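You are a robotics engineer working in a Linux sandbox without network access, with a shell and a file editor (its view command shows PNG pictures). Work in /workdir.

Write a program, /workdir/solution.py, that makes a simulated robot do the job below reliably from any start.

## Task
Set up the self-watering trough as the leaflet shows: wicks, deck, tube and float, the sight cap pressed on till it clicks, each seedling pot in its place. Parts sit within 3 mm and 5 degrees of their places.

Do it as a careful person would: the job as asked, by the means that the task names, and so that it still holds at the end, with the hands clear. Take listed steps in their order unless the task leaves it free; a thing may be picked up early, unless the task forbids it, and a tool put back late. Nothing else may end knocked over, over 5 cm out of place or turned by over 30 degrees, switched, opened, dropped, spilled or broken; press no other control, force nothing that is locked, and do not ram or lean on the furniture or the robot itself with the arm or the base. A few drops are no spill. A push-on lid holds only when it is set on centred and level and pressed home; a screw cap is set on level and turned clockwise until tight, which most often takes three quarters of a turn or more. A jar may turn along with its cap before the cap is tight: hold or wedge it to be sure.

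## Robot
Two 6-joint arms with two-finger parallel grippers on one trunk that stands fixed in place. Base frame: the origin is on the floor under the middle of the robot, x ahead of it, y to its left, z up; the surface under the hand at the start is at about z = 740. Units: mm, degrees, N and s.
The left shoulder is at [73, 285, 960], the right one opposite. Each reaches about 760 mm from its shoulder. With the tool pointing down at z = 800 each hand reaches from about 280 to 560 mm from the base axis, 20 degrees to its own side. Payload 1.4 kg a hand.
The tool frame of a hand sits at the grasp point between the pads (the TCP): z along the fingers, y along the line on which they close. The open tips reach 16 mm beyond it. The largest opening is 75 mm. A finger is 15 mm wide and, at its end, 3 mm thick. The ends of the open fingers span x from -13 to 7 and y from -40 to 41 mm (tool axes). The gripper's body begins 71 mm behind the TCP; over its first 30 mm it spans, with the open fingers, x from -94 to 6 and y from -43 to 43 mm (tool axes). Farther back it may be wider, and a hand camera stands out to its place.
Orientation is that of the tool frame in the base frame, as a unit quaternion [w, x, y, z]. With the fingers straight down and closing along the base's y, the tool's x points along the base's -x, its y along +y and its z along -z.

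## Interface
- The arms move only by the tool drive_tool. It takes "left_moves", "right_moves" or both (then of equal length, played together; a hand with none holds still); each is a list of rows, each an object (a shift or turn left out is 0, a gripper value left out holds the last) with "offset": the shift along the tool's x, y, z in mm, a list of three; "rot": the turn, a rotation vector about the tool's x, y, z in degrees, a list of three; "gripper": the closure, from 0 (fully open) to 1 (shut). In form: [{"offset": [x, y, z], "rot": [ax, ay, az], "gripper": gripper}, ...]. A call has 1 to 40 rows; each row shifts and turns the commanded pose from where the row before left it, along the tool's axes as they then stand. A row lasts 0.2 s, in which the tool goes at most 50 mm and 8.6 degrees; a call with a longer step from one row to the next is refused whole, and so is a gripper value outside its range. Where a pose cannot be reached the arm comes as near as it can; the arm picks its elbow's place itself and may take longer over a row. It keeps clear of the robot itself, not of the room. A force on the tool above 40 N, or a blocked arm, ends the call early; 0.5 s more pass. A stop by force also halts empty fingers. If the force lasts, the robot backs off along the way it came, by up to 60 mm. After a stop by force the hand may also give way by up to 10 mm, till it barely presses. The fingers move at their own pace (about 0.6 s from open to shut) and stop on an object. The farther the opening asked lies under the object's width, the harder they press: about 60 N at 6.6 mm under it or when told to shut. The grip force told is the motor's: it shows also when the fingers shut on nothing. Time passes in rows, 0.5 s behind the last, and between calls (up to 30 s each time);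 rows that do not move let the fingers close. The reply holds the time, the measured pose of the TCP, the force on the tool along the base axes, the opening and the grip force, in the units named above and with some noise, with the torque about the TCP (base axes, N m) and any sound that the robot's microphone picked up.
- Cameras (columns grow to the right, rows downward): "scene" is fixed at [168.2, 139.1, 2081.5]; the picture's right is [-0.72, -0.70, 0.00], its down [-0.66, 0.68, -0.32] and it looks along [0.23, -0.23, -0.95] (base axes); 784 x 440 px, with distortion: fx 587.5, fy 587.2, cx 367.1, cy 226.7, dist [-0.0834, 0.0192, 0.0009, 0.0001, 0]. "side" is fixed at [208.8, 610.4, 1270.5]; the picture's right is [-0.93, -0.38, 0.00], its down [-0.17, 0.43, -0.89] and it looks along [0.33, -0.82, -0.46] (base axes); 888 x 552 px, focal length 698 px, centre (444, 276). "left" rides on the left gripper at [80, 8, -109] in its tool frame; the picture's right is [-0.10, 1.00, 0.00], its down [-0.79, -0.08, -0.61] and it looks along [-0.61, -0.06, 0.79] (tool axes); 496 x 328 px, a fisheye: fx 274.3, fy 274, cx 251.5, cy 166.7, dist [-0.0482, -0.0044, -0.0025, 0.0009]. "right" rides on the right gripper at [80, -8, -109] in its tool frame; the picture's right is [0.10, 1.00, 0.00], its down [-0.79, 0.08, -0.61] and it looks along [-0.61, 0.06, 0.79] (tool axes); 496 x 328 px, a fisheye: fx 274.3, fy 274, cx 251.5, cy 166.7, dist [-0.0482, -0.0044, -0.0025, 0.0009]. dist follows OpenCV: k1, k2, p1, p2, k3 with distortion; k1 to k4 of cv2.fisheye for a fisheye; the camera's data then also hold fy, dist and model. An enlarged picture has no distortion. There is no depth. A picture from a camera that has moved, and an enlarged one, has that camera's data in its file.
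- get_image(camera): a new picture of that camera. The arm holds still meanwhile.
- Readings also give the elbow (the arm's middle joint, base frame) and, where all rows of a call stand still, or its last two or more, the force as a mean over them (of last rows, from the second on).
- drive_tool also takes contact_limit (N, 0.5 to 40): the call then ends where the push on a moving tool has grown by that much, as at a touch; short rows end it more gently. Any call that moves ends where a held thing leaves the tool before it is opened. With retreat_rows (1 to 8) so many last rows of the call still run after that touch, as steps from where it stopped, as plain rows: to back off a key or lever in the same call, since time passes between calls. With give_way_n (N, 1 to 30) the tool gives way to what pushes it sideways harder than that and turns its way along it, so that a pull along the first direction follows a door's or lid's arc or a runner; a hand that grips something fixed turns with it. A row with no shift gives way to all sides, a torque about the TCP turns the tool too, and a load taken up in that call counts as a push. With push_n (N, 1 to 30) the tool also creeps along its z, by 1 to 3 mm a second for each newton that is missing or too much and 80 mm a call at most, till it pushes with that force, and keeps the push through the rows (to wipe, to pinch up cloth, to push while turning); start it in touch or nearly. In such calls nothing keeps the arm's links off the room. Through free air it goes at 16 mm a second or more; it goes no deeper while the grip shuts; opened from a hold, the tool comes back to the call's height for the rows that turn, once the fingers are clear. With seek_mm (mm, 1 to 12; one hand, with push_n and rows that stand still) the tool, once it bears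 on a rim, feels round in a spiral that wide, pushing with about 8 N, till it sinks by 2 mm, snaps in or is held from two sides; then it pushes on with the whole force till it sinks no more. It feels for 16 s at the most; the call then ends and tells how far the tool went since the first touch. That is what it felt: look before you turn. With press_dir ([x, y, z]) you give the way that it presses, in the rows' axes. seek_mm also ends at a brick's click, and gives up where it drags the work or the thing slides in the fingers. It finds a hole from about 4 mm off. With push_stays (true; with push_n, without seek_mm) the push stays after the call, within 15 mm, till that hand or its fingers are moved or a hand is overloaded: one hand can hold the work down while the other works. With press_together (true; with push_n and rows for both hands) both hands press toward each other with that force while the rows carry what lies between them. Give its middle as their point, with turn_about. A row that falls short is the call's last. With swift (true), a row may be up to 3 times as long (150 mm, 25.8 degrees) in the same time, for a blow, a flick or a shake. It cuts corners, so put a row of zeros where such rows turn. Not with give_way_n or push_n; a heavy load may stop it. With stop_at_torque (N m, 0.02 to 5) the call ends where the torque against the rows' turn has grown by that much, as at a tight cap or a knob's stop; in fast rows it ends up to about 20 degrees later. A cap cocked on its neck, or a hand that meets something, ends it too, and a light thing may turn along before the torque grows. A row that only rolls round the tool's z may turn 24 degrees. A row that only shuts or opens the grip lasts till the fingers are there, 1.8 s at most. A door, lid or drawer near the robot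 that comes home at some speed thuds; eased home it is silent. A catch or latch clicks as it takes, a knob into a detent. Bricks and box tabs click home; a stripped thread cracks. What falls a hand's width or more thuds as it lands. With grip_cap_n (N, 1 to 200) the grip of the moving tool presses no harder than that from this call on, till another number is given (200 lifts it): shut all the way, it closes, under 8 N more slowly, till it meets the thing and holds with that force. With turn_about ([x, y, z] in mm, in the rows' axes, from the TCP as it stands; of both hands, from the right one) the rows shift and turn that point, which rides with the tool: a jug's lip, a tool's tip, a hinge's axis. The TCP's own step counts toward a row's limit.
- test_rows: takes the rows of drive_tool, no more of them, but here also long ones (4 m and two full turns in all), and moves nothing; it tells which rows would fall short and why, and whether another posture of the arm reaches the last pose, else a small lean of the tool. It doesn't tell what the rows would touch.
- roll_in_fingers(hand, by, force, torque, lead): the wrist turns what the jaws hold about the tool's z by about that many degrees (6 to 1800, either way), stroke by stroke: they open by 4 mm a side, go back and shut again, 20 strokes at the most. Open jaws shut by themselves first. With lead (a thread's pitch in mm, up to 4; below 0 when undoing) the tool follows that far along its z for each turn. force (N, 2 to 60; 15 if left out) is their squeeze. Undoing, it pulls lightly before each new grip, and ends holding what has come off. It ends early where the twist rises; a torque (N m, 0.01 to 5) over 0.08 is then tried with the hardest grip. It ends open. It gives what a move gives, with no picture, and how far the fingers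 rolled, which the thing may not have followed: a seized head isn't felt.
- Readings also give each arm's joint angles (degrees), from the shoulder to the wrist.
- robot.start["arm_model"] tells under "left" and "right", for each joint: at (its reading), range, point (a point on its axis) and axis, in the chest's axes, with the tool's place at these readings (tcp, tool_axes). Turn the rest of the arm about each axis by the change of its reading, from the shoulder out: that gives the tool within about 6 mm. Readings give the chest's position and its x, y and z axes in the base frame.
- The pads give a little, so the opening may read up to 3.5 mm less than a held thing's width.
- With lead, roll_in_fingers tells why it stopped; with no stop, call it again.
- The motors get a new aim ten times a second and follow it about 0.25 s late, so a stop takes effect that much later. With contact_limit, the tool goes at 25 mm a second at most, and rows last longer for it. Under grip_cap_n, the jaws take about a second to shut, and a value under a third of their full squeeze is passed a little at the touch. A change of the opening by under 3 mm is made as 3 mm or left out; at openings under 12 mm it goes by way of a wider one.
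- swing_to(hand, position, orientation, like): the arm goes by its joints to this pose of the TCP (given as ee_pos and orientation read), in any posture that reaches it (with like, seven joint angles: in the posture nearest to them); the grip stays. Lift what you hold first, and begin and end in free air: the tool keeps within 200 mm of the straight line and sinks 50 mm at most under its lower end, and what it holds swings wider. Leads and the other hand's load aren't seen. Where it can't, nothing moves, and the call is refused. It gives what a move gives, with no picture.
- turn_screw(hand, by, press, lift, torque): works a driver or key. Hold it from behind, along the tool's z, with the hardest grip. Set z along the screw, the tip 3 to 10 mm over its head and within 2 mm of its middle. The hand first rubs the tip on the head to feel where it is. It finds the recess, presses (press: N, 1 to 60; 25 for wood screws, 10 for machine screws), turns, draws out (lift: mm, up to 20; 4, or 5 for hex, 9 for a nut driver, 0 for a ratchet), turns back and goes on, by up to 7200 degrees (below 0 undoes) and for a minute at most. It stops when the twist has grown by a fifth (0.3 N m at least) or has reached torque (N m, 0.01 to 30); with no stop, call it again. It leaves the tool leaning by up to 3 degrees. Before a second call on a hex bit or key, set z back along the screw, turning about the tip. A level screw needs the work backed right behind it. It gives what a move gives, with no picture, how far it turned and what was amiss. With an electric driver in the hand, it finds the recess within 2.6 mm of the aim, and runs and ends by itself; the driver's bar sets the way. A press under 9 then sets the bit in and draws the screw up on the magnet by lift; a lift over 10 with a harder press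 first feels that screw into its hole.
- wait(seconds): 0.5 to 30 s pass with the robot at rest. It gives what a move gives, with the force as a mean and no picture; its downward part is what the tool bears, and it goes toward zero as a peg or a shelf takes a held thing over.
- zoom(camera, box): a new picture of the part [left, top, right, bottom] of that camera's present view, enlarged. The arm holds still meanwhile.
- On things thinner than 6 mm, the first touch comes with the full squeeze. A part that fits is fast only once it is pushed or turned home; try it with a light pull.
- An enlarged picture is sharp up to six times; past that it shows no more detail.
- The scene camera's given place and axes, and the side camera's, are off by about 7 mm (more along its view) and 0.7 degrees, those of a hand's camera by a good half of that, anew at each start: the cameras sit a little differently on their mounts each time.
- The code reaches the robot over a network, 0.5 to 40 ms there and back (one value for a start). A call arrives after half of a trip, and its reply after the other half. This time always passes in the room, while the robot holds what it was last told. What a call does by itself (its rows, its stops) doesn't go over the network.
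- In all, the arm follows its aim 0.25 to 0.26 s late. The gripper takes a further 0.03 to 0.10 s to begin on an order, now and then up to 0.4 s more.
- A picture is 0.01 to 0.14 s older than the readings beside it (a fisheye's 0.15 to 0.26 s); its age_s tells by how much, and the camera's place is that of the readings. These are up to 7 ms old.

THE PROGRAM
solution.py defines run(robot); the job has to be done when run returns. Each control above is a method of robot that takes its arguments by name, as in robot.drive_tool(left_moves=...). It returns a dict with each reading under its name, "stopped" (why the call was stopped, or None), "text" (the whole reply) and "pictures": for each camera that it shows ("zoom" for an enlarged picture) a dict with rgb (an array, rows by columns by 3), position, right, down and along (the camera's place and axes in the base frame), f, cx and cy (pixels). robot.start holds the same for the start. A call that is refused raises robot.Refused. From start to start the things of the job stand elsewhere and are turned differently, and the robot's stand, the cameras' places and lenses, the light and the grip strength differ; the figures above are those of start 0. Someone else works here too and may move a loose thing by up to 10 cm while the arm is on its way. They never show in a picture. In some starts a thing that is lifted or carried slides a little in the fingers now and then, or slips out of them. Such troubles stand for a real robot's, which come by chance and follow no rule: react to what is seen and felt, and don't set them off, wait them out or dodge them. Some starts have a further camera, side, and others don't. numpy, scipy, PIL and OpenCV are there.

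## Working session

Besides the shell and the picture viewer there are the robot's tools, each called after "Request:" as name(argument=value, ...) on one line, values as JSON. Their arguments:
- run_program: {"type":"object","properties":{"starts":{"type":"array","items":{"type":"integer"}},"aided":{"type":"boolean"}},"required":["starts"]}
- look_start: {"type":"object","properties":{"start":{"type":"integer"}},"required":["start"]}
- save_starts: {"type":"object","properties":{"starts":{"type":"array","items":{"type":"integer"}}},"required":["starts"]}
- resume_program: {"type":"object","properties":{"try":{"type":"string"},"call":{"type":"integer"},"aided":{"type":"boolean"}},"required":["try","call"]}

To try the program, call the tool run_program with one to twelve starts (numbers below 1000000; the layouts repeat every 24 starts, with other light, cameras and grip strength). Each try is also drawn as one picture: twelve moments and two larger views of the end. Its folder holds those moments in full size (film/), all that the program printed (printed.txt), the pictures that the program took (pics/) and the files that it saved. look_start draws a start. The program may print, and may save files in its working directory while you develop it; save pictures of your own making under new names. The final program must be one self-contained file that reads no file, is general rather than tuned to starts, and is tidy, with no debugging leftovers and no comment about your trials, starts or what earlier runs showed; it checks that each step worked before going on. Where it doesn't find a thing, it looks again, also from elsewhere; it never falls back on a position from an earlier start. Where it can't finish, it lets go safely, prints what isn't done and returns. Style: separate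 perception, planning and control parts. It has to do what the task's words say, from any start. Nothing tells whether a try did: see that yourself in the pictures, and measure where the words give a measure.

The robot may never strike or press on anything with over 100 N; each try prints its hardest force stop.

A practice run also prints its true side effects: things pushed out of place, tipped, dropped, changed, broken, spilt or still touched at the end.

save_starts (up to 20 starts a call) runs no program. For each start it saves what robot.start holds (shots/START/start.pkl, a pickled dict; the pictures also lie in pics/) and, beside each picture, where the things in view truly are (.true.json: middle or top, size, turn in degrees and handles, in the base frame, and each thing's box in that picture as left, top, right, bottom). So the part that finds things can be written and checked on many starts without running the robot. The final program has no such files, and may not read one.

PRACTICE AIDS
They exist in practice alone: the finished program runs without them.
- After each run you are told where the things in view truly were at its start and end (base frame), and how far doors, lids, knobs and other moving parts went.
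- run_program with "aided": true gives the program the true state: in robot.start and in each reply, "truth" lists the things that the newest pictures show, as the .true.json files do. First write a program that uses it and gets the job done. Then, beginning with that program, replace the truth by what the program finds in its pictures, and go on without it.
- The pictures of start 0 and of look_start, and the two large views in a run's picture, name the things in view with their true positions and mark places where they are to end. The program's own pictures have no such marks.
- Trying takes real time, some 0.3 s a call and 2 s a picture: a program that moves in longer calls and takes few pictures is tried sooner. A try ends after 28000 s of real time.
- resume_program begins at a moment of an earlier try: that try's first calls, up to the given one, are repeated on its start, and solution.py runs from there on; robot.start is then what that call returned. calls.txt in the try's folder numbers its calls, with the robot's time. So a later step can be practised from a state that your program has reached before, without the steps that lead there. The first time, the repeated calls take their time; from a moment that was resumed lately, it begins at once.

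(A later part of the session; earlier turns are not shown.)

```bash
cd /workdir/dev; cat > e_tmp.py <<'E'
from ed import *
sub('src/e_survey.py','''    def fit(self, kind''','''    def alone(self, kind, pose):
        """The share of bare table round a part at this pose."""
        return lookup(self.bare, self.pixels(ring_points(kind.radius + 35, 0, n=12) + apply(pose, kind.shape.centre))).mean()

    def fit(self, kind''')
between('src/e_survey.py','        for attempt in attempts:','    def _in_block','''        for attempt in attempts:
            fits = [(fit, survey.eye @ fit.pose) for fit in attempt() if fit and fit.score > least]
            fits = [(fit.score + 0.1 * survey.alone(kind, pose) - 0.1 * (np.linalg.norm(pose[:2, 3] - near[:2]) / 620) ** 2, fit)
                    for fit, pose in fits if not thing.refutations(pose) and self.fits_with(thing, pose)]
            if fits:
                return self._adopt(survey, viewer, thing, max(fits, key=lambda f: f[0])[1])

''')
E
python3 e_tmp.py; ./svall.sh $(cd ../runs; ls -d 026* 025* 024_start{2,7,8,9,10,11} 010*)
```

```text
010_start15 off [-12.   2.  -0.] [39]
010_start16 off [  1. -10.   0.] [43]
010_start17 off [ 16. -14.  -0.] [40]
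010_start18 off [13. -5. -0.] [39]
010_start19 off [-8.  3. -0.] [41]
010_start20 off [-7. -4. -0.] [40]
010_start22 off [ -4. -12.  -0.] [33]
010_start21 off [-4. -3. -0.] [42]
010_start23 off [7. 1. 0.] [36]
024_start10 off [-15.  -4.  -0.] [44]
024_start11 off [-4.  6. -0.] [40]
024_start2 off [ 6.  4. -0.] [42]
024_start7 off [ 0. -5. -0.] [38]
024_start8 off [15. -6. -0.] [41]
024_start9 off [ 8. -4. -0.] [40]
025_start1 off [-2.  1.  0.]; wick LOST [47]
025_start12 off [ 2.  9. -0.] [42]
025_start13 off [14. 11. -0.]; leaflet LOST [37]
025_start4 off [-2.  4.  0.] [45]
026_start100 off [-12. -15.  -0.] [43]
026_start101 off [ 1. 11. -0.] [32]
026_start102 off [12.  4. -0.] [39]
026_start103 off [ 2. -5. -0.] [39]
026_start104 off [-9.  4. -0.] [37]
026_start105 off [-1.  2. -0.]; leaflet LOST [37]
026_start106 off [-6. -0.  0.] [43]
026_start107 off [ 3.  5. -0.] [43]
Still running in the background as job /tmp/bash_jobs.1000/34fa73ab1d02 (pid 7225).
```

```bash
cd /workdir/dev; sleep 60; cat /tmp/bash_jobs.1000/34fa73ab1d02/stdout | tail -4; cat > e_tmp.py <<'E'
from ed import *
sub('src/e_survey.py','''            outside, least, most = ring_points(kind.radius + 35, 0, n=12) + inside.mean(0), 0.2 if kind is CAP else 0.4, 0.55
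            spots = spots[share(outside, self.bare) > 0.3]
''','''            outside, most = ring_points(kind.radius + 35, 0, n=12) + inside.mean(0), 0.55
            least, bare = (0.2, 0.3) if kind is CAP else (0.4, 0.1)
            spots = spots[share(outside, self.bare) > bare]
''')
E
python3 e_tmp.py; ./svall.sh 025_start1 026_start97; cd ..; python3 dev/build.py dev/log.py
```

```text
026_start96 off [-18.  -3.   0.] [42]
026_start97 off [-18.  -3.  -0.] [38]
026_start98 off [-3. -7. -0.] [38]
026_start99 off [ 9. -3. -0.] [38]
026_start97 off [-18.  -3.  -0.] [35]
025_start1 off [-2.  1.  0.] [37]
```

Request:
run_program(starts=[14,15,16,17,18,19,20,21])

```text
start 14: the program ran to its end; ended at 531 s after 361 calls; force stops 0; side effects: none; picture: runs/027_start14/film.png
truly, at the start (base frame, mm): watering trough middle [568.0, -158.0, 771.0], turned -94.0 degrees; clay wick middle [296.0, -125.0, 758.0], turned -163.0 degrees; clay wick middle [389.0, -311.0, 758.0], turned -19.0 degrees; clay wick middle [419.0, -134.0, 758.0], turned 129.0 degrees; pot deck middle [550.0, 129.0, 754.0], turned -99.0 degrees; level tube middle [576.0, -337.0, 775.0], turned 46.0 degrees; level float middle [358.0, -213.0, 789.0], turned -90.0 degrees; pink seedling pot middle [458.0, -264.0, 787.0], turned 126.0 degrees; yellow seedling pot middle [571.0, -436.0, 787.0], turned 167.0 degrees; blue seedling pot middle [357.0, -397.0, 787.0], turned -47.0 degrees; sight cap middle [267.0, -421.0, 755.0], turned 8.0 degrees; parts block middle [358.0, -170.0, 748.0], turned -90.0 degrees; filter screen middle [438.0, -615.0, 757.0], turned -90.0 degrees; valve wheel middle [348.0, -665.0, 753.0], turned -90.0 degrees; address label middle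 [463.0, 340.0, 815.0], turned -90.0 degrees; filter bowl middle [533.0, -630.0, 767.0], turned -90.0 degrees
truly, at the end (base frame, mm): watering trough middle [568.0, -158.0, 771.0], turned -94.0 degrees; clay wick middle [574.0, -61.0, 766.0], turned 157.0 degrees; clay wick middle [565.0, -198.0, 766.0], turned -9.0 degrees; clay wick middle [571.0, -119.0, 766.0], turned 120.0 degrees; pot deck middle [567.0, -159.0, 804.0], turned -94.0 degrees; level tube middle [562.0, -257.0, 783.0], turned 57.0 degrees; level float middle [562.0, -257.0, 792.0], turned -95.0 degrees; pink seedling pot middle [572.0, -62.0, 812.0], turned 136.0 degrees; yellow seedling pot middle [570.0, -121.0, 812.0], turned -122.0 degrees; blue seedling pot middle [566.0, -199.0, 812.0], turned 33.0 degrees; sight cap middle [562.0, -257.0, 835.0], turned -178.0 degrees; plant carton back bottom flap middle [332.0, 570.0, 751.0], turned to 0.0 degrees (shut 90.0, open 0.0); plant carton right bottom flap middle [336.0, 535.0, 744.0], turned to -0.0 degrees (shut 90.0, open 0.0); plant carton front bottom flap middle [332.0, 720.0, 742.0], turned to 0.0 degrees (shut 90.0, open 0.0); plant carton left bottom flap middle [336.0, 755.0, 748.0], turned to 0.0 degrees (shut 90.0, open 0.0); plant carton back wall middle [426.0, 570.0, 751.0], turned to 178.0 degrees (shut 90.0, open 0.0)
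truly, parts that move: plant carton back bottom flap turns from 90 (shut) to 0 (open) degrees: 0 at the start, 0 to 0 on the way, 0 at the end; plant carton right bottom flap turns from 90 (shut) to 0 (open) degrees: -0 at the start, -0 to -0 on the way, -0 at the end; plant carton front bottom flap turns from 90 (shut) to 0 (open) degrees: 0 at the start, 0 to 0 on the way, 0 at the end; plant carton left bottom flap turns from 90 (shut) to 0 (open) degrees: 0 at the start, 0 to 0 on the way, 0 at the end; plant carton right top flap turns from 90 (shut) to 0 (open) degrees: -0 at the start, -0 to -0 on the way, -0 at the end; plant carton right wall turns from 90 (shut) to 0 (open) degrees: 2 at the start, 2 to 2 on the way, 2 at the end; plant carton back wall turns from 90 (shut) to 0 (open) degrees: 178 at the start, 178 to 178 on the way, 178 at the end
Looking again: the sight cap isn't where it was
The trough is set up.

start 15: the program ran to its end; ended at 503 s after 355 calls; force stops 0; side effects: none; picture: runs/027_start15/film.png
truly, at the start (base frame, mm): watering trough middle [574.0, -131.0, 771.0], turned -95.0 degrees; clay wick middle [489.0, -196.0, 758.0], turned -80.0 degrees; clay wick middle [350.0, -158.0, 758.0], turned -115.0 degrees; clay wick middle [492.0, -10.0, 758.0], turned -89.0 degrees; pot deck middle [482.0, 161.0, 754.0], turned 156.0 degrees; level tube middle [448.0, -330.0, 775.0], turned -167.0 degrees; level float middle [408.0, -113.0, 789.0], turned -90.0 degrees; pink seedling pot middle [362.0, -277.0, 787.0], turned 146.0 degrees; yellow seedling pot middle [480.0, -66.0, 787.0], turned 87.0 degrees; blue seedling pot middle [462.0, -449.0, 787.0], turned -115.0 degrees; sight cap middle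 [561.0, -322.0, 755.0], turned -67.0 degrees; valve wheel middle [398.0, -565.0, 753.0], turned -90.0 degrees; parts block middle [408.0, -70.0, 748.0], turned -90.0 degrees; pressure gauge middle [408.0, -650.0, 755.0], turned -65.0 degrees; filter screen middle [488.0, -515.0, 757.0], turned -90.0 degrees; filter bowl middle [583.0, -530.0, 767.0], turned -90.0 degrees
truly, at the end (base frame, mm): watering trough middle [574.0, -131.0, 771.0], turned -95.0 degrees; clay wick middle [570.0, -171.0, 766.0], turned -80.0 degrees; clay wick middle [577.0, -92.0, 766.0], turned -126.0 degrees; clay wick middle [582.0, -33.0, 766.0], turned -40.0 degrees; pot deck middle [573.0, -132.0, 804.0], turned -95.0 degrees; level tube middle [565.0, -229.0, 783.0], turned -147.0 degrees; level float middle [565.0, -229.0, 792.0], turned -113.0 degrees; pink seedling pot middle [581.0, -34.0, 812.0], turned 155.0 degrees; yellow seedling pot middle [576.0, -93.0, 812.0], turned 107.0 degrees; blue seedling pot middle [569.0, -172.0, 812.0], turned -35.0 degrees; sight cap middle [565.0, -229.0, 835.0], turned 174.0 degrees; valve wheel middle [398.0, -565.0, 753.0], turned -90.0 degrees; pressure gauge middle [408.0, -650.0, 755.0], turned -65.0 degrees; plant carton back bottom flap middle [382.0, 670.0, 751.0], turned to 0.0 degrees (shut 90.0, open 0.0); plant carton right bottom flap middle [386.0, 635.0, 744.0], turned to -0.0 degrees (shut 90.0, open 0.0)
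truly, parts that move: plant carton back bottom flap turns from 90 (shut) to 0 (open) degrees: 0 at the start, 0 to 0 on the way, 0 at the end; plant carton right bottom flap turns from 90 (shut) to 0 (open) degrees: -0 at the start, -0 to -0 on the way, -0 at the end
The trough is set up.

start 16: the program ran to its end; ended at 402 s after 287 calls; force stops 0; side effects: none; picture: runs/027_start16/film.png
truly, at the start (base frame, mm): watering trough middle [523.0, -150.0, 771.0], turned -87.0 degrees; clay wick middle [231.0, -172.0, 758.0], turned -25.0 degrees; clay wick middle [380.0, -97.0, 758.0], turned 170.0 degrees; clay wick middle [250.0, -220.0, 758.0], turned -100.0 degrees; pot deck middle [405.0, 130.0, 754.0], turned -136.0 degrees; level tube middle [330.0, -303.0, 775.0], turned 180.0 degrees; level float middle [321.0, -168.0, 789.0], turned -92.0 degrees; pink seedling pot middle [416.0, -433.0, 787.0], turned -54.0 degrees; yellow seedling pot middle [544.0, -382.0, 787.0], turned 28.0 degrees; blue seedling pot middle [413.0, -259.0, 787.0], turned 29.0 degrees; sight cap middle [406.0, -181.0, 755.0], turned 123.0 degrees; parts block middle [323.0, -125.0, 748.0], turned -92.0 degrees; address label middle [413.0, 390.0, 815.0], turned -90.0 degrees; filter screen middle [388.0, -565.0, 757.0], turned -90.0 degrees; label feeder middle [439.0, 390.0, 777.0], turned -90.0 degrees; trough leaflet middle [739.0, -178.0, 873.0], turned -89.0 degrees
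truly, at the end (base frame, mm): watering trough middle [523.0, -150.0, 771.0], turned -87.0 degrees; clay wick middle [521.0, -111.0, 766.0], turned -84.0 degrees; clay wick middle [517.0, -53.0, 766.0], turned 171.0 degrees; clay wick middle [525.0, -190.0, 766.0], turned -159.0 degrees; pot deck middle [522.0, -150.0, 804.0], turned -87.0 degrees; level tube middle [528.0, -248.0, 783.0], turned -173.0 degrees; level float middle [528.0, -248.0, 792.0], turned -122.0 degrees; pink seedling pot middle [517.0, -51.0, 812.0], turned 46.0 degrees; yellow seedling pot middle [520.0, -110.0, 812.0], turned 98.0 degrees; blue seedling pot middle [525.0, -189.0, 812.0], turned 89.0 degrees; sight cap middle [528.0, -248.0, 835.0], turned -150.0 degrees; plant carton back bottom flap middle [282.0, 620.0, 751.0], turned to 0.0 degrees (shut 90.0, open 0.0); plant carton right bottom flap middle [286.0, 585.0, 744.0], turned to -0.0 degrees (shut 90.0, open 0.0); valve wheel middle [298.0, -615.0, 753.0], turned -90.0 degrees; pressure gauge middle [308.0, -700.0, 755.0], turned -65.0 degrees; plant carton right wall middle [376.0, 585.0, 744.0], turned to 2.0 degrees (shut 90.0, open 0.0)
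truly, parts that move: plant carton back bottom flap turns from 90 (shut) to 0 (open) degrees: 0 at the start, 0 to 0 on the way, 0 at the end; plant carton right bottom flap turns from 90 (shut) to 0 (open) degrees: -0 at the start, -0 to -0 on the way, -0 at the end; plant carton right wall turns from 90 (shut) to 0 (open) degrees: 2 at the start, 2 to 2 on the way, 2 at the end; plant carton back wall turns from 90 (shut) to 0 (open) degrees: 178 at the start, 178 to 178 on the way, 178 at the end
The trough is set up.

start 17: the program ran to its end; ended at 842 s after 574 calls; force stops 0; side effects: none; picture: runs/027_start17/film.png
truly, at the start (base frame, mm): watering trough middle [580.0, -103.0, 771.0], turned -95.0 degrees; clay wick middle [480.0, -30.0, 758.0], turned -87.0 degrees; clay wick middle [492.0, -82.0, 758.0], turned 146.0 degrees; clay wick middle [674.0, -178.0, 758.0], turned -100.0 degrees; pot deck middle [509.0, 217.0, 754.0], turned 76.0 degrees; level tube middle [471.0, -155.0, 775.0], turned 101.0 degrees; level float middle [408.0, -113.0, 789.0], turned -90.0 degrees; pink seedling pot middle [582.0, -387.0, 787.0], turned -135.0 degrees; yellow seedling pot middle [485.0, -313.0, 787.0], turned 10.0 degrees; blue seedling pot middle [374.0, -335.0, 787.0], turned 66.0 degrees; sight cap middle [345.0, 35.0, 755.0], turned -56.0 degrees; parts block middle [408.0, -70.0, 748.0], turned -90.0 degrees; valve wheel middle [398.0, -565.0, 753.0], turned -90.0 degrees; pressure gauge middle [408.0, -650.0, 755.0], turned -65.0 degrees; filter screen middle [488.0, -515.0, 757.0], turned -90.0 degrees; filter bowl middle [583.0, -530.0, 767.0], turned -90.0 degrees
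truly, at the end (base frame, mm): watering trough middle [580.0, -103.0, 771.0], turned -95.0 degrees; clay wick middle [570.0, -199.0, 766.0], turned -117.0 degrees; clay wick middle [577.0, -143.0, 766.0], turned 136.0 degrees; clay wick middle [584.0, -63.0, 766.0], turned -151.0 degrees; pot deck middle [580.0, -102.0, 804.0], turned 85.0 degrees; level tube middle [424.0, 152.0, 775.0], turned 126.0 degrees; level float middle [408.0, -113.0, 789.0], turned -90.0 degrees; pink seedling pot middle [582.0, -387.0, 787.0], turned -135.0 degrees; yellow seedling pot middle [485.0, -313.0, 787.0], turned 10.0 degrees; blue seedling pot middle [374.0, -335.0, 787.0], turned 66.0 degrees; sight cap middle [345.0, 35.0, 755.0], turned -56.0 degrees; valve wheel middle [398.0, -565.0, 753.0], turned -90.0 degrees; plant carton right bottom flap middle [386.0, 635.0, 744.0], turned to -0.0 degrees (shut 90.0, open 0.0); plant carton back bottom flap middle [382.0, 670.0, 751.0], turned to 0.0 degrees (shut 90.0, open 0.0); pressure gauge middle [408.0, -650.0, 755.0], turned -65.0 degrees
truly, parts that move: plant carton back bottom flap turns from 90 (shut) to 0 (open) degrees: 0 at the start, 0 to 0 on the way, 0 at the end; plant carton right bottom flap turns from 90 (shut) to 0 (open) degrees: -0 at the start, -0 to -0 on the way, -0 at the end
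Looking again: the tube doesn't go in
Looking again: the tube doesn't go in
Looking again: the tube doesn't go in
Looking again: the tube doesn't go in
Looking again: the tube doesn't go in
Looking again: the tube doesn't go in
Looking again: the tube doesn't go in
Not done: tube, float, sight cap, yellow pot, pink pot, blue pot

start 18: the program ran to its end; ended at 473 s after 341 calls; force stops 0; side effects: none; picture: runs/027_start18/film.png
truly, at the start (base frame, mm): watering trough middle [615.0, -338.0, 771.0], turned -91.0 degrees; clay wick middle [456.0, -266.0, 758.0], turned 141.0 degrees; clay wick middle [621.0, -116.0, 758.0], turned -123.0 degrees; clay wick middle [323.0, -169.0, 758.0], turned -3.0 degrees; pot deck middle [525.0, 66.0, 754.0], turned 43.0 degrees; level tube middle [474.0, -96.0, 775.0], turned -38.0 degrees; level float middle [399.0, -273.0, 789.0], turned -85.0 degrees; pink seedling pot middle [411.0, -439.0, 787.0], turned 30.0 degrees; yellow seedling pot middle [499.0, -508.0, 787.0], turned -170.0 degrees; blue seedling pot middle [581.0, -606.0, 787.0], turned 113.0 degrees; sight cap middle [371.0, -546.0, 755.0], turned -59.0 degrees; address label middle [513.0, 290.0, 815.0], turned -90.0 degrees; plant carton back bottom flap middle [382.0, 520.0, 751.0], turned to 0.0 degrees (shut 90.0, open 0.0); label feeder middle [539.0, 290.0, 777.0], turned -90.0 degrees; plant carton right wall middle [476.0, 485.0, 744.0], turned to 2.0 degrees (shut 90.0, open 0.0); plant carton back wall middle [476.0, 520.0, 751.0], turned to 178.0 degrees (shut 90.0, open 0.0)
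truly, at the end (base frame, mm): watering trough middle [615.0, -338.0, 771.0], turned -91.0 degrees; clay wick middle [614.0, -377.0, 766.0], turned -149.0 degrees; clay wick middle [616.0, -239.0, 766.0], turned -143.0 degrees; clay wick middle [616.0, -297.0, 766.0], turned -23.0 degrees; pot deck middle [615.0, -337.0, 804.0], turned -91.0 degrees; level tube middle [615.0, -436.0, 783.0], turned -77.0 degrees; level float middle [614.0, -435.0, 792.0], turned -101.0 degrees; pink seedling pot middle [615.0, -238.0, 812.0], turned 10.0 degrees; yellow seedling pot middle [616.0, -298.0, 812.0], turned 150.0 degrees; blue seedling pot middle [615.0, -378.0, 812.0], turned 82.0 degrees; sight cap middle [615.0, -436.0, 835.0], turned -154.0 degrees; plant carton back bottom flap middle [382.0, 520.0, 751.0], turned to 0.0 degrees (shut 90.0, open 0.0); plant carton right bottom flap middle [386.0, 485.0, 744.0], turned to -0.0 degrees (shut 90.0, open 0.0); plant carton front bottom flap middle [382.0, 670.0, 742.0], turned to 0.0 degrees (shut 90.0, open 0.0); plant carton left bottom flap middle [386.0, 705.0, 748.0], turned to 0.0 degrees (shut 90.0, open 0.0); valve wheel middle [398.0, -715.0, 753.0], turned -90.0 degrees
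truly, parts that move: plant carton back bottom flap turns from 90 (shut) to 0 (open) degrees: 0 at the start, 0 to 0 on the way, 0 at the end; plant carton right wall turns from 90 (shut) to 0 (open) degrees: 2 at the start, 2 to 2 on the way, 2 at the end; plant carton back wall turns from 90 (shut) to 0 (open) degrees: 178 at the start, 178 to 178 on the way, 178 at the end; plant carton right bottom flap turns from 90 (shut) to 0 (open) degrees: -0 at the start, -0 to -0 on the way, -0 at the end; plant carton front bottom flap turns from 90 (shut) to 0 (open) degrees: 0 at the start, 0 to 0 on the way, 0 at the end; plant carton left bottom flap turns from 90 (shut) to 0 (open) degrees: 0 at the start, 0 to 0 on the way, 0 at the end
The trough is set up.

start 19: the program ran to its end; ended at 563 s after 392 calls; force stops 0; side effects: none; picture: runs/027_start19/film.png
truly, at the start (base frame, mm): watering trough middle [675.0, -133.0, 771.0], turned 97.0 degrees; clay wick middle [552.0, -255.0, 758.0], turned 4.0 degrees; clay wick middle [453.0, -256.0, 758.0], turned -146.0 degrees; clay wick middle [586.0, 45.0, 758.0], turned -34.0 degrees; pot deck middle [571.0, 164.0, 754.0], turned 3.0 degrees; level tube middle [518.0, 32.0, 775.0], turned 178.0 degrees; level float middle [444.0, -132.0, 789.0], turned -92.0 degrees; pink seedling pot middle [459.0, -358.0, 787.0], turned 10.0 degrees; yellow seedling pot middle [446.0, -458.0, 787.0], turned -127.0 degrees; blue seedling pot middle [554.0, -322.0, 787.0], turned 167.0 degrees; sight cap middle [374.0, -48.0, 755.0], turned 62.0 degrees; address label middle [563.0, 440.0, 815.0], turned -90.0 degrees; valve wheel middle [448.0, -565.0, 753.0], turned -90.0 degrees; parts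 block middle [445.0, -89.0, 748.0], turned -92.0 degrees; filter screen middle [538.0, -515.0, 757.0], turned -90.0 degrees; plant carton right bottom flap middle [436.0, 635.0, 744.0], turned to -0.0 degrees (shut 90.0, open 0.0)
truly, at the end (base frame, mm): watering trough middle [675.0, -133.0, 771.0], turned 97.0 degrees; clay wick middle [679.0, -173.0, 766.0], turned 5.0 degrees; clay wick middle [687.0, -231.0, 766.0], turned -146.0 degrees; clay wick middle [670.0, -94.0, 766.0], turned -32.0 degrees; pot deck middle [675.0, -133.0, 804.0], turned 97.0 degrees; level tube middle [663.0, -36.0, 783.0], turned 173.0 degrees; level float middle [663.0, -37.0, 792.0], turned -90.0 degrees; pink seedling pot middle [686.0, -229.0, 812.0], turned 40.0 degrees; yellow seedling pot middle [680.0, -171.0, 812.0], turned -66.0 degrees; blue seedling pot middle [670.0, -93.0, 812.0], turned -163.0 degrees; sight cap middle [663.0, -36.0, 835.0], turned 151.0 degrees; plant carton right bottom flap middle [436.0, 635.0, 744.0], turned to -0.0 degrees (shut 90.0, open 0.0); plant carton back bottom flap middle [432.0, 670.0, 751.0], turned to 0.0 degrees (shut 90.0, open 0.0)
truly, parts that move: plant carton right bottom flap turns from 90 (shut) to 0 (open) degrees: -0 at the start, -0 to -0 on the way, -0 at the end; plant carton back bottom flap turns from 90 (shut) to 0 (open) degrees: 0 at the start, 0 to 0 on the way, 0 at the end
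Looking again: the deck isn't where it was
The trough is set up.

start 20: the program ran to its end; ended at 470 s after 324 calls; force stops 0; side effects: none; picture: runs/027_start20/film.png
truly, at the start (base frame, mm): watering trough middle [664.0, -156.0, 771.0], turned -90.0 degrees; clay wick middle [594.0, -330.0, 758.0], turned -98.0 degrees; clay wick middle [557.0, -286.0, 758.0], turned -83.0 degrees; clay wick middle [396.0, -383.0, 758.0], turned 105.0 degrees; pot deck middle [516.0, 127.0, 754.0], turned 120.0 degrees; level tube middle [399.0, -340.0, 775.0], turned 23.0 degrees; level float middle [459.0, -228.0, 789.0], turned -84.0 degrees; pink seedling pot middle [539.0, -118.0, 787.0], turned 166.0 degrees; yellow seedling pot middle [574.0, -208.0, 787.0], turned -84.0 degrees; blue seedling pot middle [473.0, -416.0, 787.0], turned 105.0 degrees; sight cap middle [365.0, -165.0, 755.0], turned 104.0 degrees; valve wheel middle [448.0, -665.0, 753.0], turned -90.0 degrees; parts block middle [454.0, -185.0, 748.0], turned -84.0 degrees; pressure gauge middle [458.0, -750.0, 755.0], turned -65.0 degrees; filter screen middle [538.0, -615.0, 757.0], turned -90.0 degrees; address label middle [563.0, 340.0, 815.0], turned -90.0 degrees
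truly, at the end (base frame, mm): watering trough middle [664.0, -156.0, 771.0], turned -90.0 degrees; clay wick middle [664.0, -115.0, 766.0], turned -80.0 degrees; clay wick middle [663.0, -196.0, 766.0], turned -72.0 degrees; clay wick middle [663.0, -57.0, 766.0], turned 79.0 degrees; pot deck middle [663.0, -155.0, 804.0], turned -90.0 degrees; level tube middle [664.0, -254.0, 783.0], turned 33.0 degrees; level float middle [664.0, -254.0, 792.0], turned -89.0 degrees; pink seedling pot middle [662.0, -56.0, 812.0], turned 176.0 degrees; yellow seedling pot middle [663.0, -115.0, 812.0], turned -55.0 degrees; blue seedling pot middle [663.0, -194.0, 812.0], turned 135.0 degrees; sight cap middle [664.0, -254.0, 835.0], turned 180.0 degrees; plant carton back bottom flap middle [432.0, 570.0, 751.0], turned to 0.0 degrees (shut 90.0, open 0.0); plant carton right bottom flap middle [436.0, 535.0, 744.0], turned to -0.0 degrees (shut 90.0, open 0.0)
truly, parts that move: plant carton back bottom flap turns from 90 (shut) to 0 (open) degrees: 0 at the start, 0 to 0 on the way, 0 at the end; plant carton right bottom flap turns from 90 (shut) to 0 (open) degrees: -0 at the start, -0 to -0 on the way, -0 at the end; plant carton right wall turns from 90 (shut) to 0 (open) degrees: 2 at the start, 2 to 2 on the way, 2 at the end
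The trough is set up.

start 21: the program ran to its end; ended at 353 s after 242 calls; force stops 0; side effects: none; picture: runs/027_start21/film.png
truly, at the start (base frame, mm): watering trough middle [588.0, -140.0, 771.0], turned -90.0 degrees; clay wick middle [478.0, -48.0, 758.0], turned 115.0 degrees; clay wick middle [326.0, -171.0, 758.0], turned -164.0 degrees; clay wick middle [573.0, -304.0, 758.0], turned 23.0 degrees; pot deck middle [499.0, 184.0, 754.0], turned 117.0 degrees; level tube middle [681.0, -329.0, 775.0], turned 58.0 degrees; level float middle [383.0, -123.0, 789.0], turned -98.0 degrees; pink seedling pot middle [491.0, -125.0, 787.0], turned 131.0 degrees; yellow seedling pot middle [411.0, -281.0, 787.0], turned 139.0 degrees; blue seedling pot middle [423.0, -519.0, 787.0], turned -42.0 degrees; sight cap middle [669.0, -257.0, 755.0], turned -118.0 degrees; parts block middle [389.0, -80.0, 748.0], turned -98.0 degrees; filter screen middle [488.0, -565.0, 757.0], turned -90.0 degrees; valve wheel middle [398.0, -615.0, 753.0], turned -90.0 degrees
truly, at the end (base frame, mm): watering trough middle [588.0, -140.0, 771.0], turned -90.0 degrees; clay wick middle [588.0, -100.0, 766.0], turned 93.0 degrees; clay wick middle [588.0, -181.0, 766.0], turned 176.0 degrees; clay wick middle [588.0, -42.0, 766.0], turned -46.0 degrees; pot deck middle [587.0, -141.0, 804.0], turned -90.0 degrees; level tube middle [587.0, -239.0, 783.0], turned 59.0 degrees; level float middle [587.0, -239.0, 792.0], turned -119.0 degrees; pink seedling pot middle [491.0, -125.0, 787.0], turned 131.0 degrees; yellow seedling pot middle [411.0, -281.0, 787.0], turned 139.0 degrees; blue seedling pot middle [423.0, -519.0, 787.0], turned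 -42.0 degrees; sight cap middle [669.0, -257.0, 755.0], turned -118.0 degrees; plant carton back bottom flap middle [382.0, 620.0, 751.0], turned to 0.0 degrees (shut 90.0, open 0.0); plant carton right bottom flap middle [386.0, 585.0, 744.0], turned to -0.0 degrees (shut 90.0, open 0.0); valve wheel middle [398.0, -615.0, 753.0], turned -90.0 degrees; pressure gauge middle [408.0, -700.0, 755.0], turned -65.0 degrees
truly, parts that move: plant carton back bottom flap turns from 90 (shut) to 0 (open) degrees: 0 at the start, 0 to 0 on the way, 0 at the end; plant carton right bottom flap turns from 90 (shut) to 0 (open) degrees: -0 at the start, -0 to -0 on the way, -0 at the end; plant carton right wall turns from 90 (shut) to 0 (open) degrees: 2 at the start, 2 to 2 on the way, 2 at the end
Looking again: there is no way to bring the sight cap to its place
Looking again: there is no way to bring the sight cap to its place
Looking again: there is no way to bring the sight cap to its place
Looking again: there is no way to bring the sight cap to its place
Looking again: there is no way to bring the sight cap to its place
Looking again: there is no way to bring the sight cap to its place
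Looking again: there is no way to bring the sight cap to its place
Looking again: there is no way to bring the sight cap to its place
Not done: sight cap, yellow pot, pink pot, blue pot
```

```bash
cd /workdir; for r in runs/027_*; do echo "== $r $(grep -c 'bear c' $r/out.txt) $(tail -1 $r/out.txt)"; grep "sits c" $r/out.txt | grep -v wick | awk '{printf "%s %s %s|", $4,$5,$0~/off/?$(NF-2)"/"$NF:""}'; echo; done; head -30 runs/027_start17/out.txt | grep -v settle | cut -c1-160
```

```text
== runs/027_start14 5 END 361 1094 s, cpu 87
True deck 0.93/0.5|True tube 0.84/0.1|True float 0.11/0.6|True sight 0.23/0.2|True yellow 1.04/0.2|True pink 0.30/0.3|True blue 0.89/0.3|True pink 0.21/0.4|True yellow 1.12/0.1|True blue 1.05/0.3|True sight 1.00/0.4|
== runs/027_start15 5 END 355 1059 s, cpu 74
True deck 2.19/0.0|True tube 0.69/0.4|True float 1.22/0.2|True sight 0.56/0.5|True yellow 0.97/0.9|True pink 0.24/0.3|True blue 0.37/0.2|True pink 0.37/0.4|True yellow 1.17/1.1|True blue 0.45/0.1|True sight 0.59/0.3|
== runs/027_start16 7 END 287 838 s, cpu 70
True deck 1.13/0.1|True tube 0.24/0.4|True float 1.69/1.2|True sight 0.77/0.7|True yellow 1.33/0.6|True pink 0.91/0.3|True blue 0.51/0.3|True pink 1.13/0.4|True yellow 1.47/0.8|True blue 0.31/0.3|True sight 0.87/0.2|
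== runs/027_start17 24 END 574 2092 s, cpu 93
True deck 1.05/0.1|
== runs/027_start18 5 END 341 977 s, cpu 66
True deck 1.71/0.1|True tube 0.57/0.3|True float 0.42/0.7|True sight 0.27/0.0|True yellow 1.92/0.3|True pink 0.33/0.6|True blue 1.61/0.5|True pink 1.77/0.8|True yellow 2.14/0.5|True blue 1.91/0.4|True sight 0.41/0.1|
== runs/027_start19 9 END 392 1128 s, cpu 87
True deck 1.92/0.1|True tube 0.10/0.4|True float 0.44/0.4|True sight 0.96/0.1|True yellow 1.41/0.2|True pink 0.09/0.6|True blue 0.85/0.4|True pink 0.66/0.7|True yellow 1.40/0.2|True blue 0.67/0.4|True sight 0.99/0.1|
== runs/027_start20 5 END 324 926 s, cpu 71
True deck 1.80/0.2|True tube 0.76/0.4|True float 0.27/0.5|True sight 0.60/0.0|True yellow 0.81/0.3|True pink 0.28/0.2|True blue 0.92/0.2|True pink 0.63/0.2|True yellow 0.86/0.2|True blue 1.17/0.3|True sight 0.24/0.1|
== runs/027_start21 2 END 242 829 s, cpu 120
True deck 0.82/0.1|True tube 0.15/0.2|True float 1.05/0.9|
   find_fingers c2 -> True left
   find_fingers c4 -> True left
   find_fingers c7 -> True right
   find_fingers c9 -> True right
CHECKPOINT 10 advance
survey [c10 20s] 
   survey c14 -> None []
sight [c14 152s] trough
   find_fingers c16 -> True right
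  m1 c17 parts block/loose True n23 found 1.00 score 0.64 sur 1 d [-20.75  -1.65  -2.94] lean 2.7 at [420. -84. 740.]
  m2 c17 tube/loose True n113 found 0.62 score 0.38 sur 7 d [  3.66   9.68 -19.99] lean 1.0 at [ 487. -163.  740.]
  m3 c17 wick/loose True n64 found 1.00 score 0.65 sur 33 d [2.75 6.17 9.01] lean 0.3 at [512. -82. 740.]
  m4 c17 trough/loose True n358 found 0.61 score 0.35 sur 49 d [ 4.19  7.62 17.29] lean 1.3 at [ 598. -104.  741.]
CHECKPOINT 17 advance
approach [c17 189s] wick right az 30 tilt 22 at [489. -42. 777.] -> az 0 tilt 22 at [ 586. -202.  787.] seat
  m5 c20 trough/loose True n79 found 0.97 score 0.70 sur 9 d [ 1.74 -0.13  5.26] lean 0.2 at [ 598. -103.  741.]
  m6 c20 parts block/loose True n42 found 1.00 score 0.57 sur 31 d [ 5.12 11.58 -3.32] lean 0.4 at [421. -66. 739.]
  m7 c20 float/loose True n40 found 0.90 score 0.63 sur 10 d [0.26 1.81 4.8 ] lean 0.9 at [ 418. -117.  749.]
  m8 c20 wick/loose True n72 found 0.90 score 0.58 sur 5 d [-0.01 -0.42  1.38] lean 0.6 at [505. -85. 741.]
  m9 c20 wick/loose True n70 found 1.00 score 0.67 sur 7 d [0.78 3.82 0.61] lean 0.2 at [493. -32. 740.]
take [c20 197s] wick right az 30 tilt 22 at [490. -34. 778.] w 14 play 7.0
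  m10 c22 wick/loose True n70 found 0.91 score 0.61 sur 3 d [ 0.31 -0.99  2.45] lean 0.3 at [493. -32. 741.]
  m11 c27 wick/loose True n72 found 0.94 score 0.61 sur 2 d [ 0.16 -1.17  1.87] lean 0.1 at [493. -32. 741.]
   take c30 -> None gap 13.2 slip [  0.88   0.     1.04   0.06  -0.22 -30.03]
```

```bash
cd /workdir/dev; ./svall.sh 027_start17; OMP_NUM_THREADS=1 python3 vm.py 027_start17 18 18r; python3 - <<'E'
import cv2,numpy as np
a=cv2.imread('/workdir/v/a.png'); b=cv2.imread('/tmp/sv027_start17.png')[600:600+248,300:548]; cv2.imwrite('/workdir/v/a.png',np.hstack([a,cv2.resize(b,(496,496),interpolation=cv2.INTER_CUBIC)]))
E
```

```text
027_start17 off [ 16. -14.  -0.] [49]Traceback (most recent call last):
  File "/workdir/dev/vm.py", line 18, in <module>
    raw=c.endswith('r'); c=int(c.rstrip('r')); v=getview(run,c); im=draw(v,[],gain=1.4)
                                                 ~~~~~~~^^^^^^^
  File "/workdir/dev/vm.py", line 12, in getview
    p=files[calls.index(call)-len(calls)][:-4]; j=json.load(open(p+'.json')); j['rgb']=cv2.imread(p+'.png')[:,:,::-1].copy(); return View(j)
            ~~~~~~~~~~~^^^^^^
ValueError: 18 is not in list
Traceback (most recent call last):
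  File "<stdin>", line 2, in <module>
ValueError: all the input array dimensions except for the concatenation axis must match exactly, but along dimension 0, the array at index 0 has size 1360 and the array at index 1 has size 496
```

View /workdir/v/a.png

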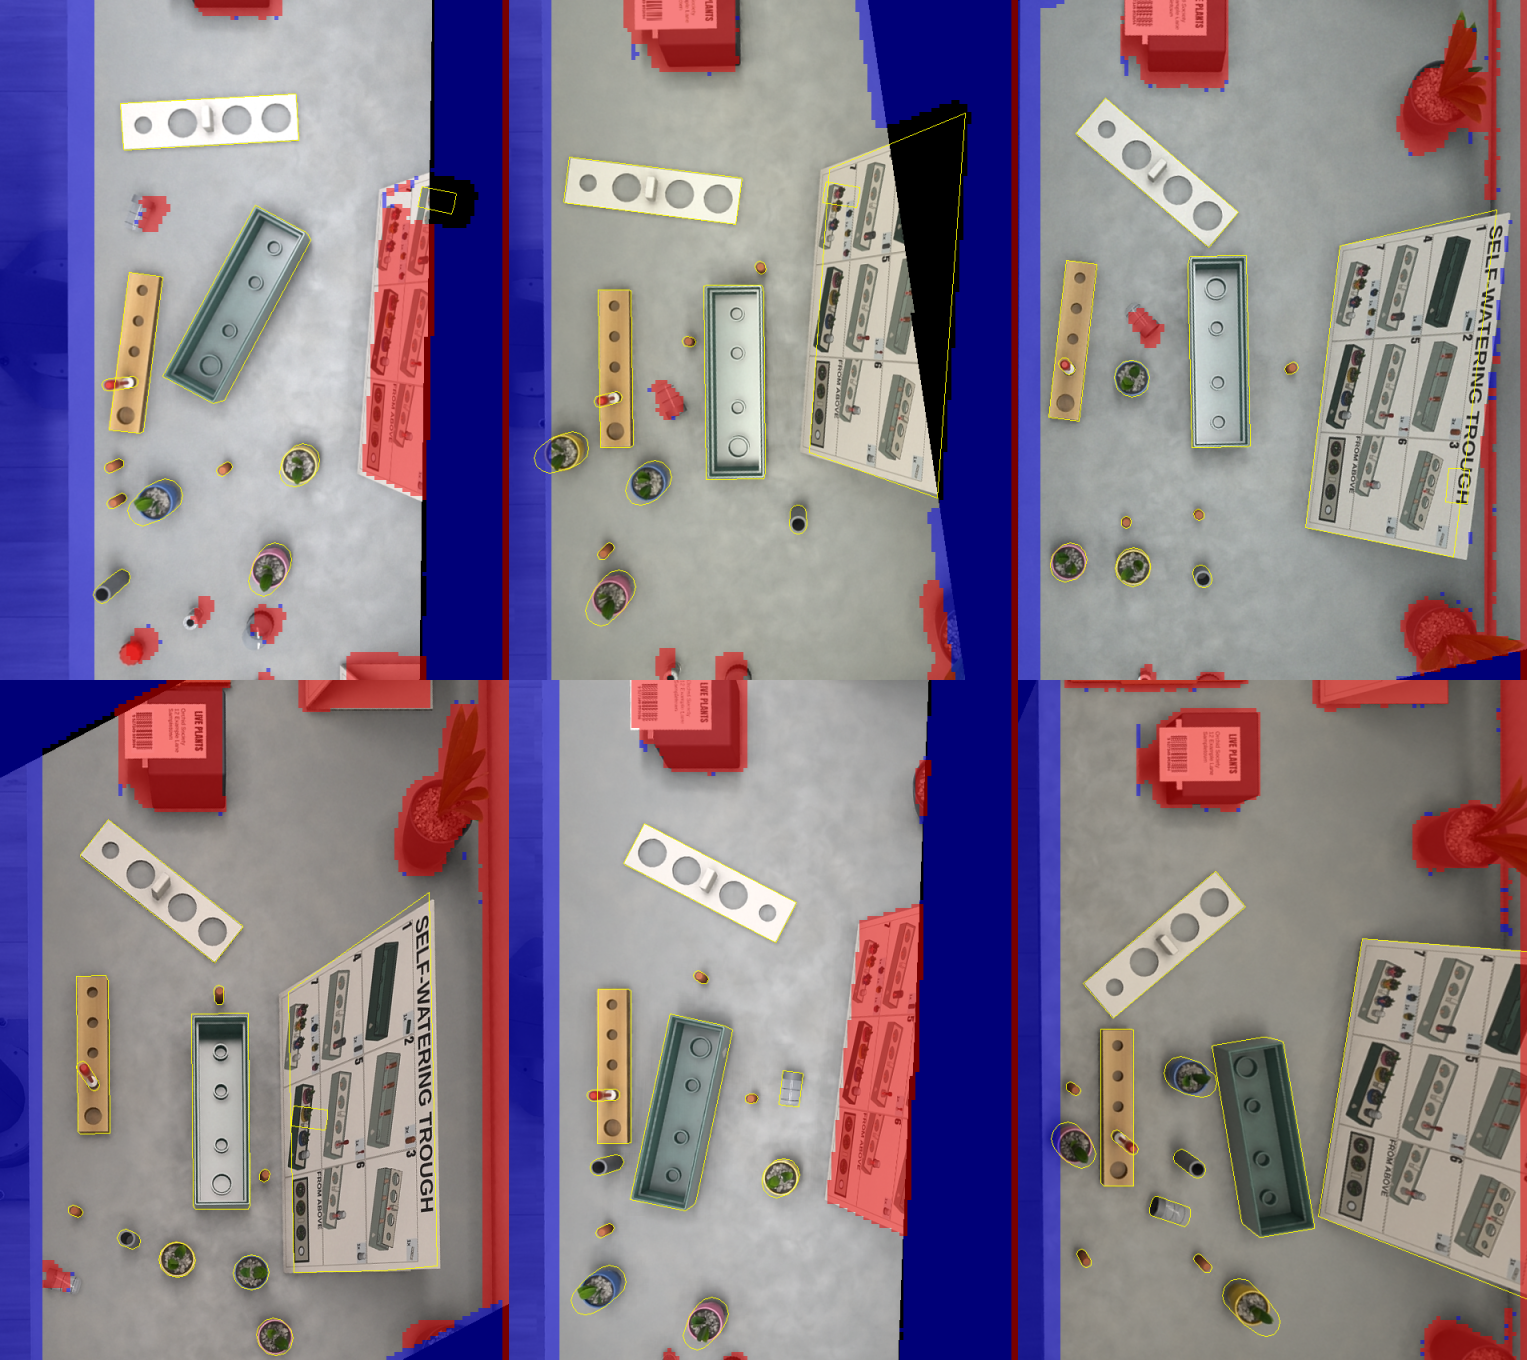

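```bash
cd /workdir/dev; OMP_NUM_THREADS=1 python3 vm.py 027_start17 17 17r 20; OMP_NUM_THREADS=1 python3 ck.py 027_start17 17 | head -3; grep -h "  m[1-5] c1[5-9]" ../runs/02[4-7]*/out.txt | awk '{print $3,$4,$5,$6,$7,$8,$9,$10,$11,$12,$13}' | sort | cut -c1-70 | head -90
```

```text
trough loose [ 597.65 -104.21  771.68] [-0.  0.  1.] 85 True []
leaflet loose [816.47 -12.13 871.99] [ 0. -0.  1.] -98 False []
deck loose [522.84 205.87 749.98] [-0.  0.  1.] 75 False []
deck/loose True n169 found 0.99 score 0.77 sur 3 d [-1.27
deck/loose True n63 found 1.00 score 0.76 sur 5 d [
deck/loose True n63 found 1.00 score 0.76 sur 7 d [
float/loose True n114 found 0.88 score 0.63 sur 2 d [
float/loose True n144 found 0.94 score 0.66 sur 1 d [-0.32
parts block/loose False n11 found 1.00 score 0.52 sur 1 d
parts block/loose True n100 found 1.00 score 0.58 sur 1 d
parts block/loose True n106 found 1.00 score 0.57 sur 3 d
parts block/loose True n18 found 1.00 score 0.61 sur 1 d
parts block/loose True n18 found 1.00 score 0.65 sur 1 d
parts block/loose True n23 found 1.00 score 0.64 sur 1 d
parts block/loose True n25 found 1.00 score 0.62 sur 1 d
parts block/loose True n29 found 1.00 score 0.62 sur 1 d
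parts block/loose True n35 found 1.00 score 0.64 sur 1 d
parts block/loose True n39 found 0.87 score 0.48 sur 3 d
parts block/loose True n40 found 0.97 score 0.55 sur 1 d
parts block/loose True n41 found 1.00 score 0.61 sur 2 d
parts block/loose True n49 found 1.00 score 0.62 sur 0 d
parts block/loose True n50 found 1.00 score 0.56 sur 2 d
parts block/loose True n57 found 1.00 score 0.62 sur 3 d
parts block/loose True n62 found 0.97 score 0.59 sur 3 d
parts block/loose True n64 found 0.97 score 0.55 sur 0 d
parts block/loose True n64 found 0.97 score 0.56 sur 2 d
parts block/loose True n64 found 1.00 score 0.60 sur 1 d
parts block/loose True n71 found 1.00 score 0.59 sur 2 d
parts block/loose True n82 found 1.00 score 0.61 sur 2 d
parts block/loose True n87 found 0.93 score 0.59 sur 4 d
pink pot/loose True n112 found 0.84 score 0.53 sur 2 d
pink pot/loose True n116 found 0.79 score 0.53 sur 1 d
pink pot/loose True n119 found 0.80 score 0.50 sur 3 d
pink pot/loose True n138 found 0.85 score 0.56 sur 3 d
pink pot/loose True n80 found 1.00 score 0.72 sur 1 d
pink pot/loose True n87 found 0.89 score 0.57 sur 2 d
sight cap/loose True n118 found 0.81 score 0.38 sur 1 d
sight cap/loose True n157 found 0.95 score 0.61 sur 1 d
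sight cap/loose True n159 found 0.81 score 0.39 sur 1 d
sight cap/loose True n160 found 0.79 score 0.42 sur 1 d
trough/loose True n250 found 0.87 score 0.56 sur 23 d [
trough/loose True n290 found 0.88 score 0.61 sur 4 d [-0.11
trough/loose True n312 found 0.89 score 0.64 sur 7 d [-1.12
trough/loose True n316 found 0.90 score 0.64 sur 3 d [-0.4
trough/loose True n319 found 0.84 score 0.61 sur 1 d [10.4
trough/loose True n322 found 0.92 score 0.65 sur 5 d [
trough/loose True n323 found 0.92 score 0.64 sur 9 d [19.21
trough/loose True n328 found 0.87 score 0.62 sur 5 d [1.86
trough/loose True n336 found 0.86 score 0.62 sur 4 d [
trough/loose True n343 found 0.92 score 0.66 sur 15 d [-17.29
trough/loose True n351 found 0.87 score 0.56 sur 15 d [
trough/loose True n352 found 0.85 score 0.55 sur 16 d [
trough/loose True n352 found 0.93 score 0.68 sur 13 d [-8.37
trough/loose True n355 found 0.85 score 0.60 sur 11 d [-19.2
trough/loose True n355 found 0.93 score 0.64 sur 4 d [-18.03
trough/loose True n356 found 0.91 score 0.64 sur 3 d [
trough/loose True n358 found 0.61 score 0.35 sur 49 d [
trough/loose True n359 found 0.89 score 0.64 sur 3 d [-2.11
trough/loose True n360 found 0.84 score 0.59 sur 0 d [2.05
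trough/loose True n363 found 0.92 score 0.61 sur 3 d [
trough/loose True n52 found 0.88 score 0.69 sur 3 d [-1.17
trough/loose True n58 found 0.86 score 0.54 sur 2 d [
trough/loose True n69 found 0.96 score 0.68 sur 4 d [-0.33
trough/loose True n82 found 0.77 score 0.53 sur 3 d [-1.78
trough/loose True n82 found 0.79 score 0.54 sur 1 d [0.35
trough/loose True n82 found 0.85 score 0.68 sur 1 d [-4.48
trough/loose True n83 found 0.83 score 0.60 sur 1 d [-3.04
tube/loose True n113 found 0.62 score 0.38 sur 7 d [
wick/loose True n56 found 1.00 score 0.72 sur 1 d [-0.77
wick/loose True n64 found 1.00 score 0.65 sur 33 d [2.75
wick/loose True n70 found 0.97 score 0.69 sur 2 d [-3.51
wick/loose True n70 found 1.00 score 0.59 sur 2 d [-0.53
wick/loose True n70 found 1.00 score 0.64 sur 4 d [
wick/loose True n70 found 1.00 score 0.66 sur 2 d [3.79
wick/loose True n70 found 1.00 score 0.68 sur 2 d [
wick/loose True n72 found 1.00 score 0.66 sur 2 d [2.04
wick/loose True n72 found 1.00 score 0.67 sur 2 d [-2.44
wick/loose True n72 found 1.00 score 0.67 sur 7 d [
wick/loose True n72 found 1.00 score 0.68 sur 3 d [
wick/loose True n72 found 1.00 score 0.68 sur 3 d [-1.17
wick/loose True n76 found 1.00 score 0.69 sur 2 d [-0.
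yellow pot/loose False n13 found 1.00 score 0.66 sur 0 d
yellow pot/loose True n118 found 0.80 score 0.55 sur 4 d
yellow pot/loose True n123 found 0.83 score 0.51 sur 4 d
```

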